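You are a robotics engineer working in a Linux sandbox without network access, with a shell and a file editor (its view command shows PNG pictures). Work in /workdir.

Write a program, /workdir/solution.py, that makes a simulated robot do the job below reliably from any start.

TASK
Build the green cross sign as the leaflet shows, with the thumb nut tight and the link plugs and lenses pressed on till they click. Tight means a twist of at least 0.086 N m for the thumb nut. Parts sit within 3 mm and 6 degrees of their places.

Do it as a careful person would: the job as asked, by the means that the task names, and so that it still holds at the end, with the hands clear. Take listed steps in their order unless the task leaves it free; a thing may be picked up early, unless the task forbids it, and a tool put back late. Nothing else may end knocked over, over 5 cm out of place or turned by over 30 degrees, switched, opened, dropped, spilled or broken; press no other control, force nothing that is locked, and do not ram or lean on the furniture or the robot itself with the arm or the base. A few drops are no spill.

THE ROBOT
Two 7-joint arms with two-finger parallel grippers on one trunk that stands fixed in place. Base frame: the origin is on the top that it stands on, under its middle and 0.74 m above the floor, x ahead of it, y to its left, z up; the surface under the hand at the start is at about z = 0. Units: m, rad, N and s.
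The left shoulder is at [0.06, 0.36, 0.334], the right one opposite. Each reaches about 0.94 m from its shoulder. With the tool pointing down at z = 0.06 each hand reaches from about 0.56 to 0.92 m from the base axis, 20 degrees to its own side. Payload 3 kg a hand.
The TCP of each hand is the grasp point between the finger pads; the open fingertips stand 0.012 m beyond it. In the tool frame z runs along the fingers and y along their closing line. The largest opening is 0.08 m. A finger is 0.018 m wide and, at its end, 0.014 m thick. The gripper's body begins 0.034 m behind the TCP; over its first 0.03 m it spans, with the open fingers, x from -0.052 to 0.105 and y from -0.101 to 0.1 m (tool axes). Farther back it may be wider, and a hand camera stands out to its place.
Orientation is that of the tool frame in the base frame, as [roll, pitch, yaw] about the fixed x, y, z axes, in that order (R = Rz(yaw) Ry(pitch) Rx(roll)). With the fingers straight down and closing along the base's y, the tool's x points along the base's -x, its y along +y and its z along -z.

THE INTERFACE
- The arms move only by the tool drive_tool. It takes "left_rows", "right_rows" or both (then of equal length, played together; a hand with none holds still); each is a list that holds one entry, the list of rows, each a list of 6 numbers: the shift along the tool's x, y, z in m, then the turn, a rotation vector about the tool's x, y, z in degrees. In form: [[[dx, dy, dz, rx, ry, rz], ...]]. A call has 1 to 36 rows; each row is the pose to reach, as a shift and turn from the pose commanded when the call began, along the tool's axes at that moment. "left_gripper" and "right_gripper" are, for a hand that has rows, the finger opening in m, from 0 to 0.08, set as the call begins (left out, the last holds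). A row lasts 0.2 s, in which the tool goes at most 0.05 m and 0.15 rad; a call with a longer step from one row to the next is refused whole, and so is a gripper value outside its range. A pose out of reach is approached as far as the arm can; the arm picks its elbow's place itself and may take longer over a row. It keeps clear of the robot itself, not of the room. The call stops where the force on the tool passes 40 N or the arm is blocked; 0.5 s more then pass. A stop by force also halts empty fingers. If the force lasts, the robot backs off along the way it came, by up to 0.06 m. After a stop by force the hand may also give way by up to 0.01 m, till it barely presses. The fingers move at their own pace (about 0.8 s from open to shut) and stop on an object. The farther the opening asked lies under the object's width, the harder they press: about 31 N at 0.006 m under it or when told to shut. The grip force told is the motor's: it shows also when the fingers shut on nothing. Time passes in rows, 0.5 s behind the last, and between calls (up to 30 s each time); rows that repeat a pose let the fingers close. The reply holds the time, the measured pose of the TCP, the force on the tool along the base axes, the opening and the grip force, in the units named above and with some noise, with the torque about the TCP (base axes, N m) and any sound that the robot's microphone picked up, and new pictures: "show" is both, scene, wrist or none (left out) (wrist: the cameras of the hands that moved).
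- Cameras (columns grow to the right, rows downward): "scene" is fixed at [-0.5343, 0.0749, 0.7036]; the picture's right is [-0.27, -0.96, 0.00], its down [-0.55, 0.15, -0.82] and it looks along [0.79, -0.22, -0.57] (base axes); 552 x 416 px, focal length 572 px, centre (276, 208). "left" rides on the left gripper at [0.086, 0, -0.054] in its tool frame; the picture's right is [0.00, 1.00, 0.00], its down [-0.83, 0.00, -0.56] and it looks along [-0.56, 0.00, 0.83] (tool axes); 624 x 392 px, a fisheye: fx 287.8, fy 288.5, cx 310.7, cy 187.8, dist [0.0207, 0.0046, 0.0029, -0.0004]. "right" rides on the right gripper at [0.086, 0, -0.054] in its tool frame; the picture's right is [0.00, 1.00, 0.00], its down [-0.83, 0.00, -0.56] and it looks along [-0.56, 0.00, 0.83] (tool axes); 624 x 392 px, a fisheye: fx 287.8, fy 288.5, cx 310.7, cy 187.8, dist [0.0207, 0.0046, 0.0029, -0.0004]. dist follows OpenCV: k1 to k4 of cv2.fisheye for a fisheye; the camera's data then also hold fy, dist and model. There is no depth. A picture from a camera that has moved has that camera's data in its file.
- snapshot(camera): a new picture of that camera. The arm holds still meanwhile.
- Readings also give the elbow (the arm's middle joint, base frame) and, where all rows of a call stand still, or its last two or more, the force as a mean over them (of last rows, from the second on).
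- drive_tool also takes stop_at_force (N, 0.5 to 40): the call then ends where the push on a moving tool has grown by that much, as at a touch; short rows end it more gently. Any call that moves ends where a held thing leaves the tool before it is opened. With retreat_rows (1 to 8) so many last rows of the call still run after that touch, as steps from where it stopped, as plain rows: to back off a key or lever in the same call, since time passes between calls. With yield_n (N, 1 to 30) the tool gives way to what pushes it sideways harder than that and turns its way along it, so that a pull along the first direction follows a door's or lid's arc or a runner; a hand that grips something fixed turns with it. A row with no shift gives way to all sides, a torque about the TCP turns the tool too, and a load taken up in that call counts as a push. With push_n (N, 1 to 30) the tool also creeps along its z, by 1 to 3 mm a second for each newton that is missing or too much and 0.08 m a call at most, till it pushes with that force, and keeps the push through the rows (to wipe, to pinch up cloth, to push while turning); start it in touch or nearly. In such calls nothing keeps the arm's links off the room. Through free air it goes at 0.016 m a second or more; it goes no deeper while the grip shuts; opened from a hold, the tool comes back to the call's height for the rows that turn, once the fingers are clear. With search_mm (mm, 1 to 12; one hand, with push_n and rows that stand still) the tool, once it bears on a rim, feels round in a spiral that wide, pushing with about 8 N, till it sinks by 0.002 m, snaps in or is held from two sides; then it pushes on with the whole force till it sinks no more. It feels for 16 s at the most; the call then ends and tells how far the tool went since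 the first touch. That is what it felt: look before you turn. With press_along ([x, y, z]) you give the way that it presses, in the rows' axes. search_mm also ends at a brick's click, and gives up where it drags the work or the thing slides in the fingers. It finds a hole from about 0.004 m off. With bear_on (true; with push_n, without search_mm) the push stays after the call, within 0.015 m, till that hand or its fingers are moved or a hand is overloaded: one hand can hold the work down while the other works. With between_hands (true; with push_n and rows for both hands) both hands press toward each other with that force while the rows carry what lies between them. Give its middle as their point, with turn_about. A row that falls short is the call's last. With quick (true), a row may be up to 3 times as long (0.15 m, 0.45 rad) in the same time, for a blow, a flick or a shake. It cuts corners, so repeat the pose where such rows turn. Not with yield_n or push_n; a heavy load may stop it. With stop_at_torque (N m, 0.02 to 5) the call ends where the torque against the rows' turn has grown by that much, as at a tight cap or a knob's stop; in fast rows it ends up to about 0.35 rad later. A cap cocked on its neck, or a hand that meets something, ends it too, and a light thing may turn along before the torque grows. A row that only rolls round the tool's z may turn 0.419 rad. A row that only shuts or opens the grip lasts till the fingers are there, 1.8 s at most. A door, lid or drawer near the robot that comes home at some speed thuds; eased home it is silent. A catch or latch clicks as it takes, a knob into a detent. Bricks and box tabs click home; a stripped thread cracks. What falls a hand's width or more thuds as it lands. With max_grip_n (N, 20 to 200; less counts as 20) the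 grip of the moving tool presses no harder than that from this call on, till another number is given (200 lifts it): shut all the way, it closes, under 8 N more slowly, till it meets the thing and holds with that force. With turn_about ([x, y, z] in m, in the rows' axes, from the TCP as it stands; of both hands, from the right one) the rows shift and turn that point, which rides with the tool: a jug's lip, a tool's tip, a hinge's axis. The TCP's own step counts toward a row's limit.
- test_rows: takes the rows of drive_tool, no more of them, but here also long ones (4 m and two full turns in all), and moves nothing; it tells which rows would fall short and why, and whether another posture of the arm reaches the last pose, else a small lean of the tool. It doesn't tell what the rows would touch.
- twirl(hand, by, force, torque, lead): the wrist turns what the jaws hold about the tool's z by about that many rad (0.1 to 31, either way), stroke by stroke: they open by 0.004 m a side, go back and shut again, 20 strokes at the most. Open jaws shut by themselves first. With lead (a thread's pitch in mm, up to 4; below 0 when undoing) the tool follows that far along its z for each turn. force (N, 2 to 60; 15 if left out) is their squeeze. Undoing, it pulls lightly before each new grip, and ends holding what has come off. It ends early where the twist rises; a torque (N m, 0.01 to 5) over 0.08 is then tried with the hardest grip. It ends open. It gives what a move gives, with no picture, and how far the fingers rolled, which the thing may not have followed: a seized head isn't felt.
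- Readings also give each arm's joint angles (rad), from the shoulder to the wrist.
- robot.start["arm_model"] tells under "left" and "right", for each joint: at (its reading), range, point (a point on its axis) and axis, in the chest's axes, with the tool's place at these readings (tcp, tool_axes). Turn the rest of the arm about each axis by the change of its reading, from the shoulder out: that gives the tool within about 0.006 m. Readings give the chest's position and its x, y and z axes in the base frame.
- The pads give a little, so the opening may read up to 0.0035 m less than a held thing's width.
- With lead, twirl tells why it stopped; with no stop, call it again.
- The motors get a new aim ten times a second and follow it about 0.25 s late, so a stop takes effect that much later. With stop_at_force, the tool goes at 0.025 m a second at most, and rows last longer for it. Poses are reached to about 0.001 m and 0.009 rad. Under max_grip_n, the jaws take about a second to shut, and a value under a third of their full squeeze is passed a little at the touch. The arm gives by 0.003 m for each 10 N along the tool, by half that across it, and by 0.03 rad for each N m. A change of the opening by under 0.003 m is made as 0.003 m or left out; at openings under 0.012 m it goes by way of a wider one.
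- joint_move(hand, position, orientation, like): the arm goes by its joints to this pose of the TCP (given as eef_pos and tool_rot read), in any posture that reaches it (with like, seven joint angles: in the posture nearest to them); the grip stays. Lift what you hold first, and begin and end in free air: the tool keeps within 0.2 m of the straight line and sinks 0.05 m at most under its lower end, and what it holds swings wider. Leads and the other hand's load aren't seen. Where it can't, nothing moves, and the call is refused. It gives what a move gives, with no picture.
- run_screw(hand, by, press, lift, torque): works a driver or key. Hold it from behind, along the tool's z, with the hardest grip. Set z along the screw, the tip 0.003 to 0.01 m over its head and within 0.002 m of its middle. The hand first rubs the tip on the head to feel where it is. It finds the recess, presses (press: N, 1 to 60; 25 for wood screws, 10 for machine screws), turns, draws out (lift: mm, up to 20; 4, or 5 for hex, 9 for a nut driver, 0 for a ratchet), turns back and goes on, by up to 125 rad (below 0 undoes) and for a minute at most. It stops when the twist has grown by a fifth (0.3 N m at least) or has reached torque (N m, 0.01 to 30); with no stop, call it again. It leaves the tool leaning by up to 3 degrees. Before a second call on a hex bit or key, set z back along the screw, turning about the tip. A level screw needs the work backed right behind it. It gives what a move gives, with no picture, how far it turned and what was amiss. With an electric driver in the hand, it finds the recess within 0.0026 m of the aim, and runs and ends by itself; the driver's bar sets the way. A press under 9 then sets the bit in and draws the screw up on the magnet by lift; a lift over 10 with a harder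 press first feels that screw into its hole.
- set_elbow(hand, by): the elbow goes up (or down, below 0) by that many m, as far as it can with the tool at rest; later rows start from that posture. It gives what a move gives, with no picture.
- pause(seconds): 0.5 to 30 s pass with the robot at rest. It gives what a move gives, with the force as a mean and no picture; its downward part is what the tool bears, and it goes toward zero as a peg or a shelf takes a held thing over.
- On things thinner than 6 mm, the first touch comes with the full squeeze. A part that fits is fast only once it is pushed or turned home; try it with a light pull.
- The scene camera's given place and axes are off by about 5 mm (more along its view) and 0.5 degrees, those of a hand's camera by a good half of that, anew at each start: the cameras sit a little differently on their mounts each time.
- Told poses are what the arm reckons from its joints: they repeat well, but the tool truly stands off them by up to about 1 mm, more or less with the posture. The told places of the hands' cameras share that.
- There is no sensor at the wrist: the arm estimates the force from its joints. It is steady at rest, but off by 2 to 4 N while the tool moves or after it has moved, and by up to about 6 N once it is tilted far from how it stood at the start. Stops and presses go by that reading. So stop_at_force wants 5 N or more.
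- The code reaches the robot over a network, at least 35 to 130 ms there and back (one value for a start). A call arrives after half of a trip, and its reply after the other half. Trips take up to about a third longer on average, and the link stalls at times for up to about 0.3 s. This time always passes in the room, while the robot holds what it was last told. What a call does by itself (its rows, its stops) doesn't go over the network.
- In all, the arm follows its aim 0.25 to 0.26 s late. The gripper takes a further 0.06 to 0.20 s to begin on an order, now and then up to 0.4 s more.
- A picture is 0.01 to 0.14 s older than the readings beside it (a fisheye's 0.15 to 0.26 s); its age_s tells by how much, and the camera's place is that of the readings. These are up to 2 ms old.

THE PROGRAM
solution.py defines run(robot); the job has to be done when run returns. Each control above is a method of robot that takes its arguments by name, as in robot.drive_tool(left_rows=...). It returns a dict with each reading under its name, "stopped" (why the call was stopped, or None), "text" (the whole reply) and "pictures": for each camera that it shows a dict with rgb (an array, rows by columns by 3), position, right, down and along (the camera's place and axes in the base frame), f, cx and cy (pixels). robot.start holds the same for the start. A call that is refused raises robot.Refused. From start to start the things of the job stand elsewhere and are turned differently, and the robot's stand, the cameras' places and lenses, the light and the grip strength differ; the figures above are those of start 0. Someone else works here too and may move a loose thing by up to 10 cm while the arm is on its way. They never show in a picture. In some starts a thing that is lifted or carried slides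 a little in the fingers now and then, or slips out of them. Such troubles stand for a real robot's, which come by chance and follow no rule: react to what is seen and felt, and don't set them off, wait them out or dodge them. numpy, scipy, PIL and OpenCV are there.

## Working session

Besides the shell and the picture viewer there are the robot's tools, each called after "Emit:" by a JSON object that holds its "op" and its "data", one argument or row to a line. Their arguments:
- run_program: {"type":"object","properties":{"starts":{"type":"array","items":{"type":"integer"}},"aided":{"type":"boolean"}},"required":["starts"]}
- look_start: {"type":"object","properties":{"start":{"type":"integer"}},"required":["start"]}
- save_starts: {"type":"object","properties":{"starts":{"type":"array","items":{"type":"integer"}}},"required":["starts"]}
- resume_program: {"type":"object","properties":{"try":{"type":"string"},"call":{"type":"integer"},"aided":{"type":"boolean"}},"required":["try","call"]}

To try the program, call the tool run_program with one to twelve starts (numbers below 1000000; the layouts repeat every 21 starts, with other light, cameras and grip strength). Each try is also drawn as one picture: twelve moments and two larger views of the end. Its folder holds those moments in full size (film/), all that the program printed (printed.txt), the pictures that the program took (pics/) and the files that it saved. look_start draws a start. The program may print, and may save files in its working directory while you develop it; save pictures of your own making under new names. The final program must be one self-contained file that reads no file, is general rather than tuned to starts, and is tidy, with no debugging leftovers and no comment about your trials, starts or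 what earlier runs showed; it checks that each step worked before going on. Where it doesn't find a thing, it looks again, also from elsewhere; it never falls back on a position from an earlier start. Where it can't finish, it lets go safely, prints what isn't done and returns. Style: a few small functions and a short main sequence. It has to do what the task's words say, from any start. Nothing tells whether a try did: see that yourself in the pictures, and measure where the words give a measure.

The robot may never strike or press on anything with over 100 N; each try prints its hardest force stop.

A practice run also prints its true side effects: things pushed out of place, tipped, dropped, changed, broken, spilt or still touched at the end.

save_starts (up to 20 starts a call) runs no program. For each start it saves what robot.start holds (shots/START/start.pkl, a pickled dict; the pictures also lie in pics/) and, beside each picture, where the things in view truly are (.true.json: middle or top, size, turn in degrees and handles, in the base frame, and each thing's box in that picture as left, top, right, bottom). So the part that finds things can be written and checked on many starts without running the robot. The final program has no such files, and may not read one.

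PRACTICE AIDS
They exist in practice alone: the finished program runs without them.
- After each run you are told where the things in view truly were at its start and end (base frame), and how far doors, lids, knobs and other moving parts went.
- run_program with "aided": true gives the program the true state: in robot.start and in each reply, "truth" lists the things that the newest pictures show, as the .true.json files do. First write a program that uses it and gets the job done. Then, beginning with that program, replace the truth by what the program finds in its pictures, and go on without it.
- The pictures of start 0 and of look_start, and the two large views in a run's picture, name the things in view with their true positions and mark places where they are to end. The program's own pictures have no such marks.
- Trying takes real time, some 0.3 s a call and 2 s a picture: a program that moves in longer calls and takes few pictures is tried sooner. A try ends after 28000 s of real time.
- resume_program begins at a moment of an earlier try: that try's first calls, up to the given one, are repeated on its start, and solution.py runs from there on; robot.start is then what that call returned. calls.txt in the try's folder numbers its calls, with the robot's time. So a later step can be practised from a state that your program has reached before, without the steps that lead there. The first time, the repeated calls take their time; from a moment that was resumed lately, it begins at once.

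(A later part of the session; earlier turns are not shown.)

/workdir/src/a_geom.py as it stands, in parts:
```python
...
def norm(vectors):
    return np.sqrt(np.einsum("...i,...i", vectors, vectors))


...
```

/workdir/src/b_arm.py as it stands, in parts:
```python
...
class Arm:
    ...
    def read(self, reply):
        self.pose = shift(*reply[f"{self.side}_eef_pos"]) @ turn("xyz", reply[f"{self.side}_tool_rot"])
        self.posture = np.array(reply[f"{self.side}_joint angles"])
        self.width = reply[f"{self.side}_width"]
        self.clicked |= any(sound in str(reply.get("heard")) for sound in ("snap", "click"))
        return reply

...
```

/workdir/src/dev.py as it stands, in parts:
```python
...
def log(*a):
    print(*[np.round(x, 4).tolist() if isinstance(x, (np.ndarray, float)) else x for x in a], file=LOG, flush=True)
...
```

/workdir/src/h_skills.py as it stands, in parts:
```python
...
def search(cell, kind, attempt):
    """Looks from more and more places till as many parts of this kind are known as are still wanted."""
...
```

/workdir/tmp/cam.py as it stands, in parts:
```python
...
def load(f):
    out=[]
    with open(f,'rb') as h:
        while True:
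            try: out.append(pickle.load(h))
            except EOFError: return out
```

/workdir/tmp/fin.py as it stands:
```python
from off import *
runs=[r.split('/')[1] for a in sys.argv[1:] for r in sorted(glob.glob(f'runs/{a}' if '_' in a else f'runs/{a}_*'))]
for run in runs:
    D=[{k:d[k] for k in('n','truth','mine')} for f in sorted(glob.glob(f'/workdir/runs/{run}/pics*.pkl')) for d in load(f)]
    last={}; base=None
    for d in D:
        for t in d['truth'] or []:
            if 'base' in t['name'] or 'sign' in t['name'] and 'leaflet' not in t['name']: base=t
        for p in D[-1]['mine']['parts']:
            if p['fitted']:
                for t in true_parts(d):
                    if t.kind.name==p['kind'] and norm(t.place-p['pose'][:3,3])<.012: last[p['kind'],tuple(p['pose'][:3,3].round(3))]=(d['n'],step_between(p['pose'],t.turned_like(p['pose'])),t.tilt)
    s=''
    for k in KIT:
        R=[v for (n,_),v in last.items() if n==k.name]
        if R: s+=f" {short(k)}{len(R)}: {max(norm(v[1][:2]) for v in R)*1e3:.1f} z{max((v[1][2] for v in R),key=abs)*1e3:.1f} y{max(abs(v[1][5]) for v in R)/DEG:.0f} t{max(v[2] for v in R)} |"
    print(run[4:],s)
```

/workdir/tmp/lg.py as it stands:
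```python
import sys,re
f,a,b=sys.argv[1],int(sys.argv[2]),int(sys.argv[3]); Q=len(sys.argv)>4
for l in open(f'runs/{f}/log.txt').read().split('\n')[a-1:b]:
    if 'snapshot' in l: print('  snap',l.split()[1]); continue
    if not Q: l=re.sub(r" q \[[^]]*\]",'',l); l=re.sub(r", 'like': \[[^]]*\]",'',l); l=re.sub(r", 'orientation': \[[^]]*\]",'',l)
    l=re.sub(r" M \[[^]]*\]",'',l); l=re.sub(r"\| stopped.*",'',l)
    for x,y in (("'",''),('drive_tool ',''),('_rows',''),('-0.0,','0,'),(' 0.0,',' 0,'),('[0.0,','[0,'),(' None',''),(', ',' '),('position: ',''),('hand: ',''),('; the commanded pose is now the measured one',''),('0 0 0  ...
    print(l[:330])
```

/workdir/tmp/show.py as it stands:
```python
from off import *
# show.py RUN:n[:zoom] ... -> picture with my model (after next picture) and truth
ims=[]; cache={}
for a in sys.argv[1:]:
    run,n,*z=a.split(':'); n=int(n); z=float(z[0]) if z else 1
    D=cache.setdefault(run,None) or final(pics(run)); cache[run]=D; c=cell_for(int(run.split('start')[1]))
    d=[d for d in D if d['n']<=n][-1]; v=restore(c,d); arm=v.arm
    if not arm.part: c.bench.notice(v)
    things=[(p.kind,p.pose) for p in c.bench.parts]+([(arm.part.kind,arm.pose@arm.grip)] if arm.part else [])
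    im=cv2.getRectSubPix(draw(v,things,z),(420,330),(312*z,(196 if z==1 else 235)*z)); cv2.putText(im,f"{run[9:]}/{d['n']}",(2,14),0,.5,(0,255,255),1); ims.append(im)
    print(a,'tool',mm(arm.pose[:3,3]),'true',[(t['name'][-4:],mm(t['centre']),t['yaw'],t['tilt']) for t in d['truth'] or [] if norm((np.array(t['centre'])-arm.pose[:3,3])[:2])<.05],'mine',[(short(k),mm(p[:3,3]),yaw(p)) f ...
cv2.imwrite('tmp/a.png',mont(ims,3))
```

Emit:
{"op": "run_program", "data": {
  "starts": [42,43,44,45,46,47,48,49,50,51],
  "aided": true
}}

```text
start 42: the program ran to its end; ended at 1414 s after 810 calls; force stops 0; side effects: none; picture: runs/030_start42/film.png
truly, at the start (base frame, m): driver block middle [0.141, -0.142, 0.006], turned 80.0 degrees; light module middle [0.107, -0.244, 0.006], turned -65.0 degrees; light module middle [0.295, 0.095, 0.006], turned 48.0 degrees; light module middle [0.207, 0.0, 0.006], turned 128.0 degrees; light module middle [0.155, 0.189, 0.006], turned 154.0 degrees; thumb nut middle [0.049, -0.1, 0.007], turned 84.0 degrees; square lens middle [0.329, -0.402, 0.021], turned -121.0 degrees; link plug middle [0.258, -0.042, 0.006], turned -135.0 degrees; long lens middle [0.434, -0.349, 0.021], turned 48.0 degrees; link plug middle [0.193, -0.062, 0.006], turned -3.0 degrees; long lens middle [0.573, -0.344, 0.021], turned 46.0 degrees; link plug middle [0.314, 0.17, 0.006], turned 136.0 degrees; long lens middle [0.552, -0.22, 0.021], turned 31.0 degrees; link plug middle [0.282, 0.005, 0.006], turned -51.0 degrees; long lens middle [0.726, -0.233, 0.021], turned -141.0 degrees; sign leaflet middle [0.565, 0.005, 0.133], turned -44.0 degrees
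truly, at the end (base frame, m): square lens middle [0.358, -0.173, 0.038], turned 45.0 degrees; long lens middle [0.408, -0.123, 0.038], turned 45.0 degrees; long lens middle [0.308, -0.222, 0.038], turned -135.0 degrees; long lens middle [0.308, -0.123, 0.038], turned 135.0 degrees; long lens middle [0.408, -0.222, 0.038], turned -45.0 degrees

start 43: the program ran to its end; ended at 1244 s after 726 calls; force stops 0; side effects: none; picture: runs/030_start43/film.png
truly, at the start (base frame, m): driver block middle [0.325, 0.191, 0.006], turned 29.0 degrees; light module middle [0.212, -0.037, 0.006], turned -33.0 degrees; light module middle [0.262, 0.007, 0.006], turned 138.0 degrees; light module middle [0.294, 0.075, 0.006], turned -13.0 degrees; light module middle [0.111, 0.17, 0.006], turned 53.0 degrees; thumb nut middle [0.36, 0.03, 0.007], turned -100.0 degrees; square lens middle [0.373, -0.433, 0.021], turned 155.0 degrees; link plug middle [0.099, 0.095, 0.006], turned 42.0 degrees; long lens middle [0.436, -0.489, 0.021], turned -138.0 degrees; link plug middle [0.168, 0.071, 0.014], turned -47.0 degrees; long lens middle [0.485, -0.318, 0.021], turned -69.0 degrees; long lens middle [0.585, -0.233, 0.021], turned 44.0 degrees; link plug middle [0.099, -0.154, 0.006], turned 118.0 degrees; long lens middle [0.61, -0.328, 0.021], turned 48.0 degrees; sign leaflet middle [0.541, 0.039, 0.133], turned -45.0 degrees; side panel middle [0.61, -0.418, 0.046], turned -135.0 degrees
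truly, at the end (base frame, m): square lens middle [0.358, -0.173, 0.038], turned -135.0 degrees; long lens middle [0.308, -0.123, 0.038], turned 135.0 degrees; long lens middle [0.408, -0.123, 0.038], turned 45.0 degrees; long lens middle [0.408, -0.222, 0.038], turned -45.0 degrees; long lens middle [0.308, -0.222, 0.038], turned -135.0 degrees

start 44: the program ran to its end; ended at 1435 s after 836 calls; force stops 0; side effects: none; picture: runs/030_start44/film.png
truly, at the start (base frame, m): driver block middle [0.058, -0.177, 0.006], turned -152.0 degrees; light module middle [0.154, -0.079, 0.006], turned 47.0 degrees; light module middle [0.199, -0.272, 0.006], turned 79.0 degrees; light module middle [0.28, 0.04, 0.006], turned -43.0 degrees; light module middle [0.333, 0.054, 0.006], turned -52.0 degrees; thumb nut middle [0.236, -0.08, 0.007], turned -51.0 degrees; square lens middle [0.364, -0.509, 0.021], turned 47.0 degrees; link plug middle [0.132, -0.158, 0.006], turned 12.0 degrees; long lens middle [0.255, -0.359, 0.021], turned -166.0 degrees; link plug middle [0.18, -0.003, 0.006], turned 37.0 degrees; long lens middle [0.49, -0.399, 0.021], turned 12.0 degrees; link plug middle [0.297, 0.169, 0.006], turned -64.0 degrees; long lens middle [0.587, -0.31, 0.021], turned 59.0 degrees; link plug middle [0.239, -0.012, 0.006], turned -80.0 degrees; long lens middle [0.728, -0.235, 0.021], turned 11.0 degrees; sign leaflet middle [0.541, 0.032, 0.133], turned -45.0 degrees
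truly, at the end (base frame, m): square lens middle [0.358, -0.173, 0.038], turned 135.0 degrees; long lens middle [0.308, -0.123, 0.038], turned 135.0 degrees; long lens middle [0.408, -0.222, 0.038], turned -45.0 degrees; long lens middle [0.308, -0.222, 0.038], turned -135.0 degrees; long lens middle [0.408, -0.123, 0.038], turned 45.0 degrees

start 45: the program ran to its end; ended at 1446 s after 832 calls; force stops 0; side effects: none; picture: runs/030_start45/film.png
truly, at the start (base frame, m): driver block middle [0.228, -0.401, 0.006], turned 93.0 degrees; light module middle [0.203, -0.078, 0.006], turned -148.0 degrees; light module middle [0.256, -0.01, 0.006], turned -47.0 degrees; light module middle [0.236, 0.235, 0.006], turned -99.0 degrees; light module middle [0.318, 0.033, 0.006], turned 16.0 degrees; thumb nut middle [0.123, -0.1, 0.007], turned -19.0 degrees; square lens middle [0.401, -0.461, 0.021], turned -177.0 degrees; link plug middle [0.154, -0.189, 0.006], turned -135.0 degrees; long lens middle [0.468, -0.345, 0.021], turned 46.0 degrees; link plug middle [0.275, 0.081, 0.006], turned 111.0 degrees; long lens middle [0.578, -0.341, 0.021], turned 39.0 degrees; link plug middle [0.085, 0.131, 0.006], turned 94.0 degrees; long lens middle [0.546, -0.234, 0.021], turned 48.0 degrees; link plug middle [0.355, 0.229, 0.006], turned 138.0 degrees; long lens middle [0.657, -0.269, 0.021], turned -147.0 degrees; sign leaflet middle [0.551, 0.021, 0.133], turned -45.0 degrees
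truly, at the end (base frame, m): square lens middle [0.358, -0.173, 0.038], turned -135.0 degrees; long lens middle [0.408, -0.222, 0.038], turned -45.0 degrees; long lens middle [0.308, -0.222, 0.038], turned -135.0 degrees; long lens middle [0.408, -0.123, 0.038], turned 45.0 degrees; long lens middle [0.308, -0.123, 0.038], turned 135.0 degrees

start 46: the program ran to its end; ended at 1352 s after 756 calls; force stops 0; side effects: none; picture: runs/030_start46/film.png
truly, at the start (base frame, m): driver block middle [0.13, -0.108, 0.006], turned -155.0 degrees; light module middle [0.171, -0.048, 0.006], turned -52.0 degrees; light module middle [0.209, -0.303, 0.006], turned -180.0 degrees; light module middle [0.124, -0.233, 0.006], turned 147.0 degrees; light module middle [0.305, 0.183, 0.006], turned 109.0 degrees; thumb nut middle [0.249, -0.056, 0.007], turned 121.0 degrees; square lens middle [0.397, -0.417, 0.021], turned 72.0 degrees; link plug middle [0.236, 0.041, 0.006], turned 110.0 degrees; long lens middle [0.484, -0.318, 0.021], turned 33.0 degrees; link plug middle [0.302, 0.054, 0.006], turned 18.0 degrees; long lens middle [0.529, -0.394, 0.021], turned 38.0 degrees; link plug middle [0.058, 0.101, 0.006], turned -71.0 degrees; long lens middle [0.561, -0.238, 0.021], turned 32.0 degrees; link plug middle [0.1, -0.056, 0.006], turned -112.0 degrees; long lens middle [0.748, -0.287, 0.021], turned 2.0 degrees; sign leaflet middle [0.539, 0.022, 0.133], turned -47.0 degrees
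truly, at the end (base frame, m): square lens middle [0.358, -0.173, 0.038], turned -135.0 degrees; link plug middle [0.378, -0.152, 0.036], turned 44.0 degrees; long lens middle [0.408, -0.222, 0.038], turned -45.0 degrees; long lens middle [0.308, -0.222, 0.038], turned -135.0 degrees; long lens middle [0.408, -0.123, 0.038], turned 45.0 degrees; long lens middle [0.308, -0.123, 0.038], turned 135.0 degrees

start 47: the program ran to its end; ended at 1612 s after 873 calls; force stops 0; side effects: none; picture: runs/030_start47/film.png
truly, at the start (base frame, m): driver block middle [0.147, -0.13, 0.006], turned 90.0 degrees; light module middle [0.15, -0.241, 0.006], turned 103.0 degrees; light module middle [0.235, -0.014, 0.006], turned -39.0 degrees; light module middle [0.255, 0.048, 0.006], turned -68.0 degrees; light module middle [0.308, 0.074, 0.006], turned -45.0 degrees; thumb nut middle [0.044, -0.228, 0.007], turned 47.0 degrees; square lens middle [0.463, -0.345, 0.021], turned -131.0 degrees; link plug middle [0.111, 0.142, 0.006], turned -176.0 degrees; long lens middle [0.244, -0.335, 0.021], turned 153.0 degrees; link plug middle [0.096, 0.014, 0.006], turned -53.0 degrees; long lens middle [0.395, -0.428, 0.021], turned 49.0 degrees; link plug middle [0.193, -0.053, 0.006], turned 135.0 degrees; long lens middle [0.571, -0.244, 0.021], turned 58.0 degrees; link plug middle [0.325, 0.192, 0.006], turned 81.0 degrees; long lens middle [0.631, -0.303, 0.021], turned 45.0 degrees; sign leaflet middle [0.553, 0.009, 0.133], turned -45.0 degrees
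truly, at the end (base frame, m): square lens middle [0.358, -0.173, 0.038], turned -135.0 degrees; long lens middle [0.308, -0.222, 0.038], turned -135.0 degrees; long lens middle [0.408, -0.123, 0.038], turned 45.0 degrees; long lens middle [0.408, -0.222, 0.038], turned -45.0 degrees; long lens middle [0.308, -0.123, 0.038], turned 135.0 degrees

start 48: the program ran to its end; ended at 1473 s after 837 calls; force stops 2, the hardest at 40 N; side effects: none; picture: runs/030_start48/film.png
truly, at the start (base frame, m): driver block middle [0.045, 0.164, 0.006], turned 37.0 degrees; light module middle [0.176, -0.025, 0.006], turned -40.0 degrees; light module middle [0.159, -0.126, 0.006], turned -66.0 degrees; light module middle [0.258, 0.052, 0.006], turned -41.0 degrees; light module middle [0.242, 0.0, 0.006], turned 129.0 degrees; square lens middle [0.348, -0.499, 0.021], turned 46.0 degrees; link plug middle [0.234, -0.278, 0.006], turned 146.0 degrees; long lens middle [0.494, -0.347, 0.021], turned 88.0 degrees; link plug middle [0.293, 0.089, 0.006], turned -60.0 degrees; long lens middle [0.289, -0.367, 0.021], turned -176.0 degrees; link plug middle [0.095, -0.201, 0.006], turned 94.0 degrees; long lens middle [0.556, -0.238, 0.021], turned 11.0 degrees; link plug middle [0.335, 0.14, 0.006], turned -117.0 degrees; long lens middle [0.765, -0.26, 0.021], turned -150.0 degrees; sign leaflet middle [0.571, 0.01, 0.133], turned -45.0 degrees; side panel middle [0.61, -0.418, 0.046], turned -135.0 degrees
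truly, at the end (base frame, m): square lens middle [0.358, -0.173, 0.038], turned -135.0 degrees; long lens middle [0.408, -0.222, 0.038], turned -45.0 degrees; long lens middle [0.308, -0.222, 0.038], turned -135.0 degrees; long lens middle [0.408, -0.123, 0.038], turned 45.0 degrees; long lens middle [0.308, -0.123, 0.038], turned 135.0 degrees
A link plug is pressed home, but its click was not heard.

start 49: the program ran to its end; ended at 1569 s after 904 calls; force stops 0; side effects: none; picture: runs/030_start49/film.png
truly, at the start (base frame, m): driver block middle [0.385, -0.397, 0.006], turned 40.0 degrees; light module middle [0.063, 0.144, 0.006], turned 122.0 degrees; light module middle [0.341, 0.208, 0.006], turned 107.0 degrees; light module middle [0.301, 0.139, 0.006], turned -179.0 degrees; light module middle [0.299, 0.017, 0.006], turned 37.0 degrees; thumb nut middle [0.258, -0.07, 0.007], turned -42.0 degrees; square lens middle [0.181, -0.242, 0.021], turned -24.0 degrees; link plug middle [0.188, -0.039, 0.006], turned 72.0 degrees; long lens middle [0.493, -0.314, 0.021], turned 19.0 degrees; link plug middle [0.148, -0.086, 0.006], turned 48.0 degrees; long lens middle [0.334, -0.518, 0.021], turned -47.0 degrees; link plug middle [0.426, -0.026, 0.006], turned -22.0 degrees; long lens middle [0.573, -0.241, 0.021], turned 49.0 degrees; link plug middle [0.473, -0.078, 0.006], turned 149.0 degrees; long lens middle [0.635, -0.293, 0.021], turned 32.0 degrees; sign leaflet middle [0.551, 0.021, 0.133], turned -45.0 degrees
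truly, at the end (base frame, m): square lens middle [0.358, -0.173, 0.038], turned 135.0 degrees; long lens middle [0.408, -0.123, 0.038], turned 45.0 degrees; long lens middle [0.408, -0.222, 0.038], turned -46.0 degrees; long lens middle [0.308, -0.123, 0.038], turned 135.0 degrees; long lens middle [0.308, -0.222, 0.038], turned -135.0 degrees

start 50: the program ran to its end; ended at 1363 s after 812 calls; force stops 0; side effects: none; picture: runs/030_start50/film.png
truly, at the start (base frame, m): driver block middle [0.084, -0.225, 0.006], turned -95.0 degrees; light module middle [0.173, -0.245, 0.006], turned 67.0 degrees; light module middle [0.208, 0.003, 0.006], turned -52.0 degrees; light module middle [0.275, 0.047, 0.006], turned 77.0 degrees; light module middle [0.268, 0.183, 0.006], turned 119.0 degrees; thumb nut middle [0.174, -0.031, 0.007], turned 157.0 degrees; square lens middle [0.282, -0.425, 0.021], turned 172.0 degrees; link plug middle [0.145, -0.152, 0.006], turned -159.0 degrees; long lens middle [0.495, -0.337, 0.021], turned 123.0 degrees; link plug middle [0.26, -0.055, 0.006], turned 26.0 degrees; long lens middle [0.378, -0.476, 0.021], turned -139.0 degrees; link plug middle [0.097, 0.125, 0.006], turned 94.0 degrees; long lens middle [0.57, -0.22, 0.021], turned 145.0 degrees; link plug middle [0.344, 0.027, 0.006], turned 57.0 degrees; long lens middle [0.615, -0.305, 0.021], turned 44.0 degrees; sign leaflet middle [0.561, 0.02, 0.133], turned -45.0 degrees
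truly, at the end (base frame, m): square lens middle [0.358, -0.173, 0.038], turned -45.0 degrees; long lens middle [0.408, -0.123, 0.038], turned 45.0 degrees; long lens middle [0.408, -0.222, 0.038], turned -45.0 degrees; long lens middle [0.308, -0.123, 0.038], turned 135.0 degrees; long lens middle [0.308, -0.222, 0.038], turned -135.0 degrees

start 51: the program ran to its end; ended at 1446 s after 872 calls; force stops 0; side effects: none; picture: runs/030_start51/film.png
truly, at the start (base frame, m): driver block middle [0.07, -0.069, 0.006], turned 160.0 degrees; light module middle [0.162, -0.276, 0.006], turned 106.0 degrees; light module middle [0.2, -0.021, 0.006], turned -40.0 degrees; light module middle [0.295, 0.11, 0.006], turned 27.0 degrees; light module middle [0.365, 0.226, 0.006], turned -60.0 degrees; thumb nut middle [0.261, -0.058, 0.007], turned -128.0 degrees; square lens middle [0.288, -0.423, 0.021], turned 44.0 degrees; link plug middle [0.117, -0.189, 0.006], turned 86.0 degrees; long lens middle [0.589, -0.27, 0.021], turned -59.0 degrees; link plug middle [0.317, 0.042, 0.006], turned -146.0 degrees; long lens middle [0.521, -0.393, 0.021], turned 56.0 degrees; link plug middle [0.073, 0.09, 0.006], turned 111.0 degrees; long lens middle [0.407, -0.507, 0.021], turned 109.0 degrees; link plug middle [0.142, 0.236, 0.006], turned 57.0 degrees; long lens middle [0.717, -0.246, 0.021], turned 44.0 degrees; sign leaflet middle [0.557, 0.013, 0.133], turned -45.0 degrees
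truly, at the end (base frame, m): square lens middle [0.358, -0.173, 0.038], turned -135.0 degrees; long lens middle [0.408, -0.222, 0.038], turned -45.0 degrees; long lens middle [0.308, -0.222, 0.038], turned -135.0 degrees; long lens middle [0.408, -0.123, 0.038], turned 45.0 degrees; long lens middle [0.308, -0.123, 0.038], turned 135.0 degrees
```

```bash
cd /workdir; cp solution.py tmp/good_030.py; python3 tmp/sm.py 030 | cut -c1-300; OMP_NUM_THREADS=1 python3 tmp/fin.py 030
```

```text
== start42: 68:grip dri [-0.3 0 5.3 0 0.8 0] [0.82 0] 71:dri short6 
  87!!there is less room round nut than it seemed 252:grip mod [-1.1 0 1.6 0 5.4 0] [0.78 0] L L P L 597:laid 0.002 0 L 751:grip lon [-4.0 0 2.1 0 0.2 0.1] [0.96 0] L 893:grip lon [0 4.9 3.5 -6.7 -7.7 12.4] [0.91 0] L | refs 1 snaps 9
== start43: 196:mod short9 L L P L L 797:grip lon [4.9 5.0 2.4 4.8 0 -7.4] [0.97 0] L | refs 2 snaps 9
== start44: 
  57!!there is less room round dri than it seemed L L L L 360:mod short8 P L 
  629!!a plug slipped 644:found [359 -39  18] [ 0. -1.  0.]  0.85 L 
  850!!lon differs L 897:grip lon [-3.8 0 2.5 0 0 0] [0.69 0] L | refs 1 snaps 9
== start45: L 212:grip mod [-1.0 0 3.8 0 3.5 0] [0.84 0] 361:pressed 0.25 False 365:pressed -0.25 False 369:pressed 0 True L 480:pressed 0.25 False 484:pressed -0.25 False 488:pressed 0 False 492:pressed 0.35 True L P 
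  613!!there is less room round plug than it seemed 629:grip plug [-0.2 0 0.2 0 1.2 0] [0.15 0] 635:grip plug [0.1 0 0 0 -0.7 0] [0.18 0] L 
  837!!a lon slipped 848:found [ 656 -271   21] [-0.  0.  1.]  0.76 864:grip lon [3.8 0 0.1 0 0.2 0] [0.96 0] L 923:grip lon [5.7 -0.3 3.3 -6.3 -3.8 16.1] [0.87 0] L | refs 8 snaps 9
== start46: 
  56!!dri differs 72:grip dri [0.2 0 1.0 0.1 0.4 12.1] [0.79 0] 147:grip mod [0.4 0 3.8 0 -3.1 0] [0.82 0] L L 311:mod short8 L P 527:grip plug [1.6 0 0 0 10.1 0] [0.77 0] L 716:lon short4 L 829:grip lon [5.7 -8.7 6.2 -11.6 0.3 9.5] [0.99 0] L 
  853!!lon differs | refs 3 snaps 9
== start47: 
  50!!no dri can be grasped where it lies 64:found [ 147 -130    6] [-0.  0.  1.]  0.76 
  65!!no dri can be grasped where it lies 79:found [ 147 -130    6] [-0.  0.  1.]  0.78 
  80!!no dri can be grasped where it lies 94:found [ 147 -130    6] [ 0. -0.  1.]  0.77 
  101!!no dri can be grasped where it lies 115:found [ 160 -102    6] [ 0. -0.  1.]  0.80 
  123!!no dri can be grasped where it lies 137:found [138 -81   6] [-0. -0.  1.]  0.80 
  147!!fingers met something on their way to plug 162:found [152 -20   6] [-0. -1.  0.]  0.71 
  201!!there is less room round nut than it seemed L 295:mod short8 L L P P L P L L L 1023:lon seated [0 -0.1 0 0 0 0.1] [0.38 0] | refs 1 snaps 9
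== start48: 106:grip nut [3.2 0 -2.4 0 0.1 0] [0.58 0] 114:laid 0.0038 0 L 456:pressed 0.25 False 460:pressed -0.25 False 464:pressed 0 False 468:pressed 0.35 False L L P 697<the force on the tool passed its limit at 40 N (the readings> 698:squ short5 699<the force on the tool passed its limit at 40
  703!!squ did not go into its seat 
  778!!a lon slipped 793:found [ 466 -323   27] [0. 1. 0.]  0.72 809:grip lon [23.8 0 58.5 -0.2 179.8 0.2] [0.76 0] L 836:grip lon [34.5 0 70.7 162.1 0.1 -78.3] [0.75 0] L L | refs 3 snaps 8
== start49: 84:grip dri [-1.5 0 5.5 0 2.2 0] [0.8 0] 87:dri short5 206:mod short8 L L P L L 644:grip plug [1.1 0 3.8 0 0.6 0] [0.84 0] L 755:grip lon [2.5 0 0.4 0.2 -0.3 -179.9] [0.69 0] 
  758!!a lon slipped 774:found [ 482 -159   39] [-0.  1. -0.]  0.52 
  794!!a lon slipped 824:found [ 519 -224   28] [ 0.  -0.4 -0.9]  0.64 L L L | refs 5 snaps 9
== start50: 
  53!!dri differs L L L L P L L L L | refs 4 snaps 9
== start51: L 273:grip mod [-2.2 2.3 -1.7 -0.3 11.6 7.5] [0.38 0] 281:laid 0.0224 0 
  290!!mod differs 
  338!!plug differs L L P L L L 864:grip lon [0.1 0 0 -0.3 -0.7 -180.0] [0.57 0] 
  886!!lon differs L 959:grip lon [66.4 -2.0 1.5 0.3 -39.8 -175.1] [0.54 0] L 
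  983!!lon differs | refs 8 snaps 9
start42  dri1: 0.6 z-0.0 y1 t0 | nut1: 1.0 z-0.0 y2 t0 | mod4: 1.3 z-0.0 y0 t0 | plug4: 1.5 z0.5 y0 t1 | squ1: 1.0 z-0.0 y0 t0 | lon4: 1.2 z-0.1 y0 t0 |
start43  dri1: 0.9 z-0.0 y1 t0 | nut1: 0.9 z-0.0 y2 t0 | mod4: 1.1 z-0.0 y0 t0 | plug4: 0.9 z0.5 y0 t1 | squ1: 0.9 z-0.0 y0 t0 | lon4: 1.0 z-0.0 y0 t0 |
start44  dri1: 0.1 z-0.0 y0 t0 | nut1: 0.1 z-0.0 y1 t0 | mod4: 0.8 z-0.0 y0 t0 | plug4: 1.0 z0.5 y0 t2 | squ1: 0.1 z-0.0 y0 t0 | lon4: 1.1 z0.4 y0 t0 |
start45  dri1: 0.4 z-0.0 y1 t0 | nut1: 0.4 z-0.0 y2 t0 | mod4: 1.0 z-0.0 y0 t0 | plug4: 1.0 z0.5 y0 t2 | squ1: 0.4 z-0.0 y0 t0 | lon4: 0.7 z0.4 y0 t0 |
start46  dri1: 1.2 z0.0 y0 t0 | nut1: 0.3 z0.0 y1 t0 | mod4: 1.3 z0.0 y1 t0 | plug4: 1.4 z0.5 y1 t1 | squ1: 0.3 z0.0 y0 t0 | lon4: 0.6 z-0.1 y0 t0 |
start47  dri1: 0.3 z-0.0 y0 t0 | nut1: 0.3 z-0.0 y1 t0 | mod4: 1.0 z-0.0 y1 t0 | plug4: 0.5 z0.5 y1 t0 | squ1: 0.3 z-0.0 y0 t0 | lon4: 1.1 z0.1 y0 t0 |
start48  dri1: 0.3 z-0.0 y0 t0 | nut1: 0.3 z-0.0 y1 t0 | mod4: 1.0 z-0.0 y0 t0 | plug4: 1.9 z-0.5 y0 t180 | squ1: 0.3 z-0.0 y0 t0 | lon4: 0.7 z-0.1 y0 t0 |
start49  dri1: 0.8 z0.0 y0 t0 | nut1: 0.8 z0.0 y2 t0 | mod4: 1.0 z0.0 y0 t0 | plug4: 1.7 z0.5 y0 t2 | squ1: 0.8 z0.0 y0 t0 | lon4: 0.7 z-0.4 y1 t0 |
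start50  dri1: 1.1 z0.0 y0 t0 | nut1: 0.5 z0.0 y1 t0 | mod4: 1.1 z0.0 y0 t0 | plug4: 1.6 z0.5 y0 t2 | squ1: 0.5 z0.0 y0 t0 | lon4: 1.5 z0.3 y0 t0 |
start51  dri1: 0.5 z-0.0 y0 t0 | nut1: 0.5 z-0.0 y1 t0 | mod4: 0.9 z-0.0 y1 t0 | plug4: 0.8 z0.5 y1 t2 | squ1: 0.5 z-0.0 y0 t0 | lon4: 0.7 z0.1 y0 t0 |
```

```bash
cd /workdir; python3 tmp/tl.py 030_start48 345 475 plug | cut -c1-170; python3 tmp/lg.py 030_start48 443 456 | cut -c1-200;  python3 tmp/lg.py 030_start48 694 704 | cut -c1-260
```

```text
303 check_ r [300, -50, 180] t55 T (300, -46, 171, -180, 55) M (300, -43, 172, 180, '+y35')
    354 grip  [-0.8 -0.0 0.0 -0.0 1.8 0.0] [0.86 0.0]
305 hand_o l [300, 5, 206] t55 T (300, -46, 171, -180, 55) M
    357 passed [-0.0 0.7 -0.1 -0.0 0.0 0.1]
320 check_ l [378, -152, 103] t0 T (378, -152, 91, 45, 1) M (378, -152, 95, 45, '+z0')
    373 grip  [0.6 -0.0 0.2 0.0 -1.4 -0.0] [0.78 0.0]
    376 short 0.0032
    378 searched [0.5 0.2 0.9 0.0 -0.0 -0.1]
    380 home [0.1 -0.6 -1.2 0.2 0.0 0.2]
329 insert l [377, -153, 103] t2 T (379, -153, 36, 45, 1) M
    386 seated [0.8 -0.3 -0.0 0.0 0.0 0.4] [0.83 0.0]
341 find_a r [281, 84, 71] t20 T (293, 89, 6, -60, 90) (335, 140, 6, -117, 90) M (332, 140, 6, 62, '-y0') (292, 88, 6, 106, '+y0')
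    399 seen  [0.9 -0.0 -4.6 -0.0 13.4 -0.0] 0.6914 4.0
346 pick_u r [286, 87, 16] t20 T (292, 91, 6, -60, 90) (335, 140, 6, -117, 90) M (332, 140, 6, 62, '-y0') (287, 88, 6, 120, '+y0')
350 check_ r [277, 81, 71] t20 T (283, 85, 61, -60, 90) M (278, 82, 61, 120, '+y0')
    409 grip  [-0.1 0.0 0.5 0.0 1.2 -0.0] [0.68 0.0]
365 check_ r [300, -50, 180] t55 T (300, -39, 176, 0, 125) M (300, -43, 173, -180, '+y34')
    425 grip  [-0.1 -0.0 0.8 -0.0 1.1 -0.0] [0.63 0.0]
367 hand_o l [300, 6, 206] t56 T (300, -39, 176, 0, 125) M
    428 passed [-0.0 1.0 -0.1 -0.0 -0.0 0.1]
382 check_ l [338, -152, 104] t0 T (338, -153, 98, -45, 180) (379, -153, 36, 45, 1) M (338, -152, 95, 135, '+z0')
    444 grip  [0.2 -0.0 1.0 -0.0 1.1 -0.0] [0.48 0.0]
    447 short 0.0005
    449 home [-0.0 0.3 -0.1 -0.1 -0.1 -0.2]
    456 pressed 0.25 False
    460 pressed -0.25 False
    464 pressed 0 False
    468 pressed 0.35 False
405 insert l [337, -152, 104] t1 T (339, -154, 44, -46, 180) (379, -153, 36, 45, 1) M (338, -153, 40, 135, '+z0')
    474 seated [-0.6 1.2 0.0 -0.0 0.0 -0.2] [0.74 0.0]
  snap 382
>> grip link plug [0.2 0 1.0 0 1.1 -0.0] [0.48 0.0]
# 383 729.2 {left: [-0.0002 0 0.029 0.0016 -1.1253 0.0038 6] stop_at_force: 7} -> [0.338 -0.1524 0.0748] F [0.4 -1.3 0.3] w 0.0112 39.2  cpu0.4
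# 384 732.4 {left: [0.0005 0 0.025 0 0 0 13] stop_at_force: 7} -> [0.3381 -0.1527 0.0502] F [1.0 -0.5 -1.0] w 0.0112 39.3  
>> short 0.0005
# 385 736.6 {left: [0.0006 0 0.028 0 0 0 36] stop_at_force: 30} -> [0.3377 -0.1529 0.0497] F [-0.4 0.7 0.3] w 0.0112 38.8 stopped in row 18 (left hand): the force on the tool changed by as much as was
>> home [0 0.3 -0.1 -0.1 -0.1 -0.2]
# 386 738.1 {left: [still 1] left_gripper: 0.018} -> [0.3378 -0.1529 0.0497] F [-0.3 0.2 -0.8] w 0.0182 0.0  
# 387 739.1 {left: [-0.0003 0 -0.0173 0 0 0 2]} -> [0.3373 -0.1521 0.0668] F [-0.7 0.5 0.0] w 0.0182 0.1  
# 388 740.3 {left: [still 1] left_gripper: 0.0} -> [0.3374 -0.1522 0.0667] F [-0.7 0.5 -0.1] w 0.0 29.6  
# 389 741.1 {left: [0.0094 0.0003 -0.0002 0 0 0 1]} -> [0.3311 -0.1458 0.0668] F [0.9 0 0.2] w 0.0 29.7  
# 390 745.9 {left: [0.0005 0 0.028 0 0 0 36] stop_at_force: 32} -> [0.3311 -0.1458 0.0655] F [-0.9 -0.5 0.8] w 0.0 30.3 stopped in row 21 (left hand): the force on the tool changed by as much as was a
# 391 746.7 {left: [-0.0003 0 -0.0015 0.1146 -0.1146 -0.0003 1]} -> [0.3311 -0.1457 0.0665] F [-0.4 -1.4 0.0] w 0.0 29.5  
>> pressed 0.25 False
  snap 596
>> grip square lens [0.3 0 0.4 0 0.1 0.0] [0.8 0.0]
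# 597 1071.0 {right: [-0.0003 0 0.0296 0.0038 -0.1035 -0.0105 6] stop_at_force: 7} -> [0.3581 -0.1727 0.1186] F [1.1 0 -0.2] w 0.0536 38.9  cpu0.1
# 598 1077.3 {right: [-0.0003 0.0002 0.057 0 0 0 29] stop_at_force: 7} -> [0.3577 -0.1726 0.0659] F [0.4 0.1 -0.9] w 0.0536 38.9 stopped in row 29 (right hand): the force on the tool passed its limit at 40 N (the readings are from after the stop) stops so far:
>> short 0.0053
# 599 1078.3 {right: [still 3] push_n: 12 search_mm: 3} -> [0.3576 -0.1729 0.0657] F [0.1 -1.0 -0.5] w 0.0536 38.9 stopped in row 2 (right hand): the force on the tool passed its limit at 40 N (the readings are from after the stop) stops so far: 2 the hardest 
>> searched [0.6 0.1 -5.1 -0.2 0 -0.1]
# 600 1079.7 {right: [0.0003 0 -0.0519 0 0 0 4]} -> [0.3575 -0.173 0.1173] F [0.2 0 -1.2] w 0.0536 38.9 stops so far: 2 the hardest at 40 N 
# 601 1080.9 {right: [-0.0006 0.0001 -0.03 0.2421 0.024 0.0659 3]} -> [0.3582 -0.1718 0.1475] F [-0.8 0 -0.6] w 0.0536 39.3 stops so far: 2 the hardest at 40 N 
>> SETBACK the square lens did not go into its seat
# 602 1084.0 joint_move {right [0.358 -0.173 0.148]} -> [0.358 -0.1725 0.1479] F [-0.1 -0.4 -0.4] w 0.0536 39.1 stops so far: 2 the hardest at 40 N cpu0.2
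```

```bash
cd /workdir; r=030_start48; OMP_NUM_THREADS=1 python3 tmp/show.py $r:341:2.5 $r:350:2 $r:365:2 $r:367:2.5 $r:382:2 $r:405:2.5 >/dev/null
```

```text
(no output)
```

View /workdir/tmp/a.png

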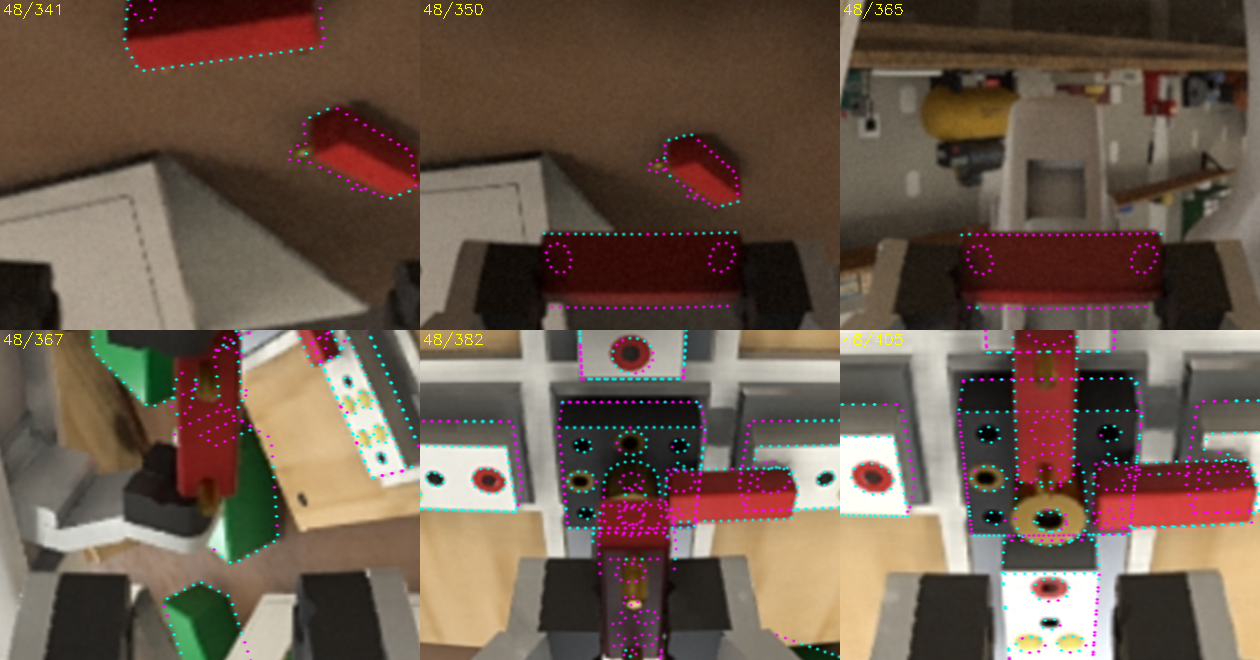

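```bash
cd /workdir; python3 tmp/lg.py 030_start45 466 498 | grep -E "force|>>|push" | cut -c1-175; python3 tmp/lg.py 030_start45 345 372 | grep -E "force|>>|push" | cut -c1-175; python3 tmp/tl.py 030_start45 466 500 plug | grep insert; grep -h -B4 "heard: snap" runs/030_start45/log.txt | grep -E "heard|short" | sed -E 's/ q \[[^]]*\]//; s/ M \[[^]]*\]//' | cut -c1-200
```

```text
>> grip link plug [0.5 0 0.2 0 -1.8 -0.0] [0.76 0.0]
# 402 742.3 {left: [-0.0005 0 0.0299 0.0019 1.7709 0.0078 6] stop_at_force: 7} -> [0.3383 -0.1529 0.0733] F [0 -3.0 1.6] w 0.011 35.0  cpu0.1
# 403 745.8 {left: [-0.0008 0.0001 0.025 0 0 0 13] stop_at_force: 7} -> [0.3386 -0.1533 0.0515] F [-0.4 -2.9 1.4] w 0.011 35.0 stopped in row 13 (left hand): the force on the 
>> short 0.0033
# 404 755.5 {left: [still 3] push_n: 12 search_mm: 3} -> [0.3388 -0.154 0.048] F [1.3 -3.1 1.0] w 0.011 35.1 stopped in row 3 (left hand): it sank and bears again or is held f
>> searched [-1.3 -0.4 0.2 -0.1 0.6 0.2]
# 405 759.2 {left: [-0.0012 0 0.028 0 0 0 36] stop_at_force: 30} -> [0.3387 -0.1542 0.0476] F [2.0 -3.0 1.4] w 0.011 34.8 stopped in row 16 (left hand): the force on the tool 
>> home [-1.2 0.6 -0.7 0.1 -0.9 -0.3]
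# 410 769.9 {left: [-0.0014 0.0001 0.028 0 0 0 36] stop_at_force: 32} -> [0.3331 -0.1474 0.0592] F [1.6 -1.7 5.0] w 0.0 26.3 stopped in row 29 (left hand): the force on the to
>> pressed 0.25 False
# 413 777.9 {left: [-0.0016 0 0.028 0 0 0 36] stop_at_force: 32} -> [0.3447 -0.1598 0.0578] F [2.2 -2.9 3.1] w 0.0 26.2 stopped in row 28 (left hand): the force on the tool ch
>> pressed -0.25 False
# 416 785.8 {left: [-0.0014 0.0001 0.028 0 0 0 35] stop_at_force: 32} -> [0.3384 -0.1525 0.0586] F [3.5 -4.0 3.1] w 0.0 26.5 stopped in row 29 (left hand): the force on the to
>> pressed 0 False
# 419 794.1 {left: [-0.0014 0.0001 0.028 0 0 0 35] stop_at_force: 32} -> [0.3291 -0.1437 0.058] F [3.9 -3.9 2.6] w 0.0 26.5 stopped in row 30 (left hand): the force on the too
>> pressed 0.35 True
>> seated [0.9 0.6 0 0 0 0.3] [0.86 0.0]
>> grip link plug [0.4 0 0.5 0 0.1 -0.0] [0.79 0.0]
# 299 583.7 {left: [-0.0004 0 0.0295 0.001 -0.1102 0.0157 6] stop_at_force: 7} -> [0.3777 -0.1523 0.0738] F [1.4 -3.3 1.3] w 0.011 35.0  cpu0.1
# 300 586.9 {left: [0 0.0001 0.025 0 0 0 13] stop_at_force: 7} -> [0.3778 -0.1532 0.0531] F [2.9 -2.2 1.9] w 0.011 35.6 stopped in row 13 (left hand): the force on the tool ch
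>> short 0.0044
# 301 592.4 {left: [still 3] push_n: 12 search_mm: 3} -> [0.3769 -0.1526 0.0489] F [2.0 -1.5 2.8] w 0.011 34.9 stopped in row 3 (left hand): it sank and bears again or is held
>> searched [-0.5 -0.8 -0.2 -1.1 0.2 -0.1]
# 302 596.6 {left: [-0.0001 -0.0005 0.028 0 0 0 35] stop_at_force: 30} -> [0.3775 -0.1537 0.0485] F [1.2 -2.4 2.9] w 0.011 35.1 stopped in row 18 (left hand): the force on the
>> home [-0.8 -0.6 -0.2 -1.1 -0.5 -0.0]
# 307 607.2 {left: [-0.0003 -0.0005 0.028 0 0 0 35] stop_at_force: 32} -> [0.3842 -0.1472 0.0589] F [1.2 -2.4 3.3] w 0.0 26.7 stopped in row 28 (left hand): the force on the t
>> pressed 0.25 False
# 310 615.5 {left: [-0.0003 -0.0005 0.028 0 0 0 35] stop_at_force: 32} -> [0.3718 -0.1584 0.0579] F [0.1 -2.8 4.0] w 0.0 26.2 stopped in row 30 (left hand): the force on the t
>> pressed -0.25 False
# 313 623.8 {left: [-0.0003 -0.0005 0.028 0 0 0 35] stop_at_force: 32} -> [0.3785 -0.1546 0.058] F [2.0 -3.8 3.1] w 0.0 26.8 stopped in row 31 (left hand): the force on the to
>> pressed 0 True
425 insert l [339, -154, 103] t3 T (378, -152, 36, 45, 2) (337, -152, 36, 135, 1) M
# 313 623.8 drive_tool {'left_rows': [-0.0003, -0.0005, 0.028, -0.0, 0.0, -0.0, 35], 'stop_at_force': 32} -> [0.3785, -0.1546, 0.058] F [2.0, -3.8, 3.1] w 0.0 26.8 stopped in row 31 (left hand): the f
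# 419 794.1 drive_tool {'left_rows': [-0.0014, 0.0001, 0.028, 0.0, 0.0, 0.0, 35], 'stop_at_force': 32} -> [0.3291, -0.1437, 0.058] F [3.9, -3.9, 2.6] w 0.0 26.5 stopped in row 30 (left hand): the forc
# 513 939.6 drive_tool {'left_rows': [-0.0005, -0.0002, 0.028, 0.0, -0.0, 0.0, 36], 'stop_at_force': 32} -> [0.3325, -0.1991, 0.0574] F [2.4, -2.3, 0.6] w 0.0 26.6 stopped in row 30 (left hand): the f
>> short 0.0028
# 602 1064.8 drive_tool {'left_rows': [0.0, 0.0, 0.0, 0.0, -0.0, -0.0, 3], 'push_n': 12, 'search_mm': 3} -> [0.3788, -0.1937, 0.0484] F [1.2, -1.4, 1.5] w 0.011 34.7 stopped in row 3 (left hand): it s
>> short 0.0011
# 635 1117.9 drive_tool {'right_rows': [-0.0002, 0.0, 0.028, -0.0, 0.0, -0.0, 36], 'stop_at_force': 30} -> [0.3582, -0.1727, 0.0597] F [-0.7, -1.5, -1.2] w 0.0534 34.1 stopped in row 12 (right hand): 
>> short 0.0011
# 666 1168.7 drive_tool {'left_rows': [0.0001, 0.0001, 0.028, -0.0, -0.0, -0.0, 36], 'stop_at_force': 30} -> [0.4081, -0.1225, 0.0526] F [2.5, -1.6, 2.5] w 0.0534 35.0 stopped in row 16 (left hand): t
>> short 0.0011
# 697 1218.3 drive_tool {'right_rows': [-0.0, -0.0, 0.028, -0.0, 0.0, 0.0, 35], 'stop_at_force': 30} -> [0.4082, -0.2229, 0.0529] F [3.0, -0.1, -2.9] w 0.0534 35.4 stopped in row 12 (right hand): the 
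>> short 0.0012
# 769 1336.9 drive_tool {'right_rows': [-0.0, 0.0, 0.028, -0.0, 0.0, -0.0, 36], 'stop_at_force': 30} -> [0.3091, -0.1234, 0.0532] F [-0.3, 0.5, 0.7] w 0.0534 34.9 stopped in row 12 (right hand): the f
>> short 0.0009
# 823 1434.8 drive_tool {'left_rows': [-0.0001, -0.0001, 0.028, -0.0, -0.0, 0.0, 36], 'stop_at_force': 30} -> [0.3076, -0.223, 0.053] F [1.3, -3.7, 1.5] w 0.0534 34.8 stopped in row 16 (left hand): th
```

```bash
cd /workdir; cat > tmp/pl.py <<'E'
import glob,re,sys,numpy as np
R=[]
for f in sorted(sum([glob.glob(f'runs/{a}_*/log.txt') for a in sys.argv[1:]],[])):
    L=open(f).read().split('\n'); kind=''; row=[]
    for i,l in enumerate(L):
        if l.startswith('>> grip'): kind=l
        if l.startswith('>> short') and 'plug' in kind:
            j=next((k for k in range(i,len(L)) if L[k].startswith(('>> seated','>> SETB'))),None)
            if not j: continue
            S=L[i-1:j]; h=next((x for x in S if x.startswith('>> home')),None)
            if not h: continue
            c=next((k for k,x in enumerate(S) if 'heard' in x),None); hi=S.index(h)
            how='NONE' if c is None else 'd' if c==0 else 's' if 'search_mm' in S[c] else 'g' if c<hi else 'P%d'%(1+sum(x.startswith('>> pressed') for x in S[:c]))
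            p=np.array(eval(re.search(r'-> (\[[^]]*\])',S[hi-1])[1])); b=np.array([.3578,-.1727]) if abs(p[1]+.1727)<.03 else np.array([.3307,-.2752])
            d=p[:2]-b; u=np.sign(d)/2**.5 if b[0]>.35 else np.round(d/.0285); H=eval(h[8:])
            row.append(f"{how}{'*'*any('searched' in x for x in S)} {float(l.split()[2])*1e3:.0f}({(d@u-.0285)*1e3:.1f},{(u[0]*d[1]-u[1]*d[0])*1e3:.1f})")
    print(f[6:-8].replace('_start','/'),' | '.join(row))
E
python3 tmp/pl.py 025 026 030
```

```text
25/10 P1* 4(-0.2,-0.8) | s* 4(0.7,-0.4) | s* 4(-0.4,0.6)
25/11 
25/17 g* 14(1.3,0.9) | P1* 6(-2.8,0.1) | s* 5(0.8,0.3) | P1* 5(1.1,-0.7)
25/18 s* 4(1.5,-0.3) | P1* 5(-0.8,-1.1) | P1* 7(-1.2,0.2) | g* 7(0.0,0.9)
25/19 g* 5(0.8,0.1) | P1* 3(-1.0,-0.1) | g* 3(-0.4,0.4) | s* 5(0.8,0.1)
25/3 s* 3(-0.7,-0.2) | P1* 4(-1.5,0.6) | P1* 6(-0.6,0.3) | s* 7(0.1,-0.1)
25/8 g* 4(1.6,0.8) | s* 3(-1.5,-0.1) | P1* 4(-2.0,-0.6) | g* 5(-0.9,0.4)
25/9 s* 3(1.3,-0.1) | g 2(0.1,0.1) | s* 7(-0.5,-0.1) | g* 6(0.1,-0.1)
26/0 P1* 5(-1.9,0.1) | P1* 4(-1.5,-0.3) | s* 6(0.3,0.4) | g* 4(1.7,-0.1)
26/1 s* 3(1.3,-0.4) | P3* 3(-1.6,-0.3) | P1* 5(-2.1,1.1) | g* 6(0.2,-0.0)
26/10 g 2(-0.0,-0.2) | g 2(-0.9,0.0) | s* 3(-0.2,0.1) | g* 6(1.5,0.0)
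26/11 g* 7(-1.0,-0.4) | P1* 6(-0.7,0.4) | P1* 7(-0.5,-0.6) | s* 7(0.3,-0.4)
26/13 g* 6(-0.8,-0.6) | s* 4(-1.6,-0.1) | s* 3(1.3,0.4) | P1* 4(-1.4,-0.5)
26/2 g* 4(-0.1,0.6) | g 2(1.2,-1.1) | g 2(-0.5,-0.1) | s* 3(0.3,0.2)
26/5 s* 4(0.5,0.1) | g 2(-0.6,0.1) | P1* 6(0.1,0.1) | P1* 4(-2.0,0.2)
26/7 g* 6(0.5,-0.3) | P1* 5(0.3,0.1) | P1* 6(-0.6,-0.5) | g* 6(0.3,-0.0)
30/42 g* 5(0.5,-0.1) | P1* 6(-0.4,0.1) | g* 6(-0.2,0.7) | s* 6(0.9,0.3)
30/43 g* 3(0.3,-0.1) | P1* 6(-0.8,0.3) | g* 4(0.6,0.4) | g 2(-0.5,0.3)
30/44 P1* 5(-0.6,-0.4) | s* 5(-0.4,0.1) | g* 6(-0.7,0.5) | g* 4(0.1,-0.3)
30/45 P3* 4(-1.1,-0.5) | P4* 3(-1.9,0.4) | P1* 5(-1.8,1.0) | s* 3(0.3,-0.3)
30/46 g* 6(-0.0,0.2) | P1* 6(-0.6,0.4) | g* 6(0.6,-0.5) | g* 3(0.1,0.1)
30/47 P1* 5(-0.7,-0.2) | P1* 5(-0.4,0.1) | P1* 4(-0.6,0.7) | s* 4(0.2,0.1)
30/48 s* 3(0.1,-0.7) | NONE 0(-0.3,0.2) | s* 3(0.3,0.8) | P1* 6(-0.5,-0.6)
30/49 s* 3(0.5,-0.0) | P1* 4(-0.5,0.0) | g* 7(-0.2,0.1) | s* 3(1.0,0.1)
30/50 s* 4(-0.9,-0.5) | P1* 4(-0.8,0.4) | g 2(0.8,0.6) | g* 4(0.3,-0.0)
30/51 g* 5(-0.4,-0.7) | P1* 4(-1.1,-1.1) | g* 4(-0.5,0.6) | s* 3(1.3,0.4)
```

```bash
cd /workdir; cat > tmp/x.py <<'E'
from off import *
from collections import Counter
C={}
for f in glob.glob('runs/030_*/pics*.pkl')+glob.glob('runs/026_*/pics*.pkl'):
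    for d in load(f):
        for t in d['truth'] or []:
            if t['name'] in ('link plug','light module') and abs(t['centre'][2]-(.036 if 'plug' in t['name'] else .028))<.0011 and t['tilt']<4 and norm(np.array(t['centre'][:2])-[.3578,-.1727])<.075: C[f[5:16],t['name'],t['centre'][0]>.358,t['centre'][1]>-.173]=(np.array(t['centre']),t['tilt'])
for n in 'link plug','light module':
    A=np.array([v[0] for k,v in C.items() if k[1]==n]); m=A.mean(0); r=norm((A-m)[:,:2]); print(n,len(A),m,r.mean(),r.std(),Counter(v[1] for k,v in C.items() if k[1]==n))
E
python3 tmp/x.py
```

```text
link plug 71 [ 0.35814085 -0.17294366  0.036     ] 0.02876655029208257 0.0006148706722150825 Counter({0: 45, 1: 16, 2: 10})
light module 72 [ 0.35777778 -0.17265278  0.028     ] 0.07048592084226635 0.00043590942878864473 Counter({0: 72})
```

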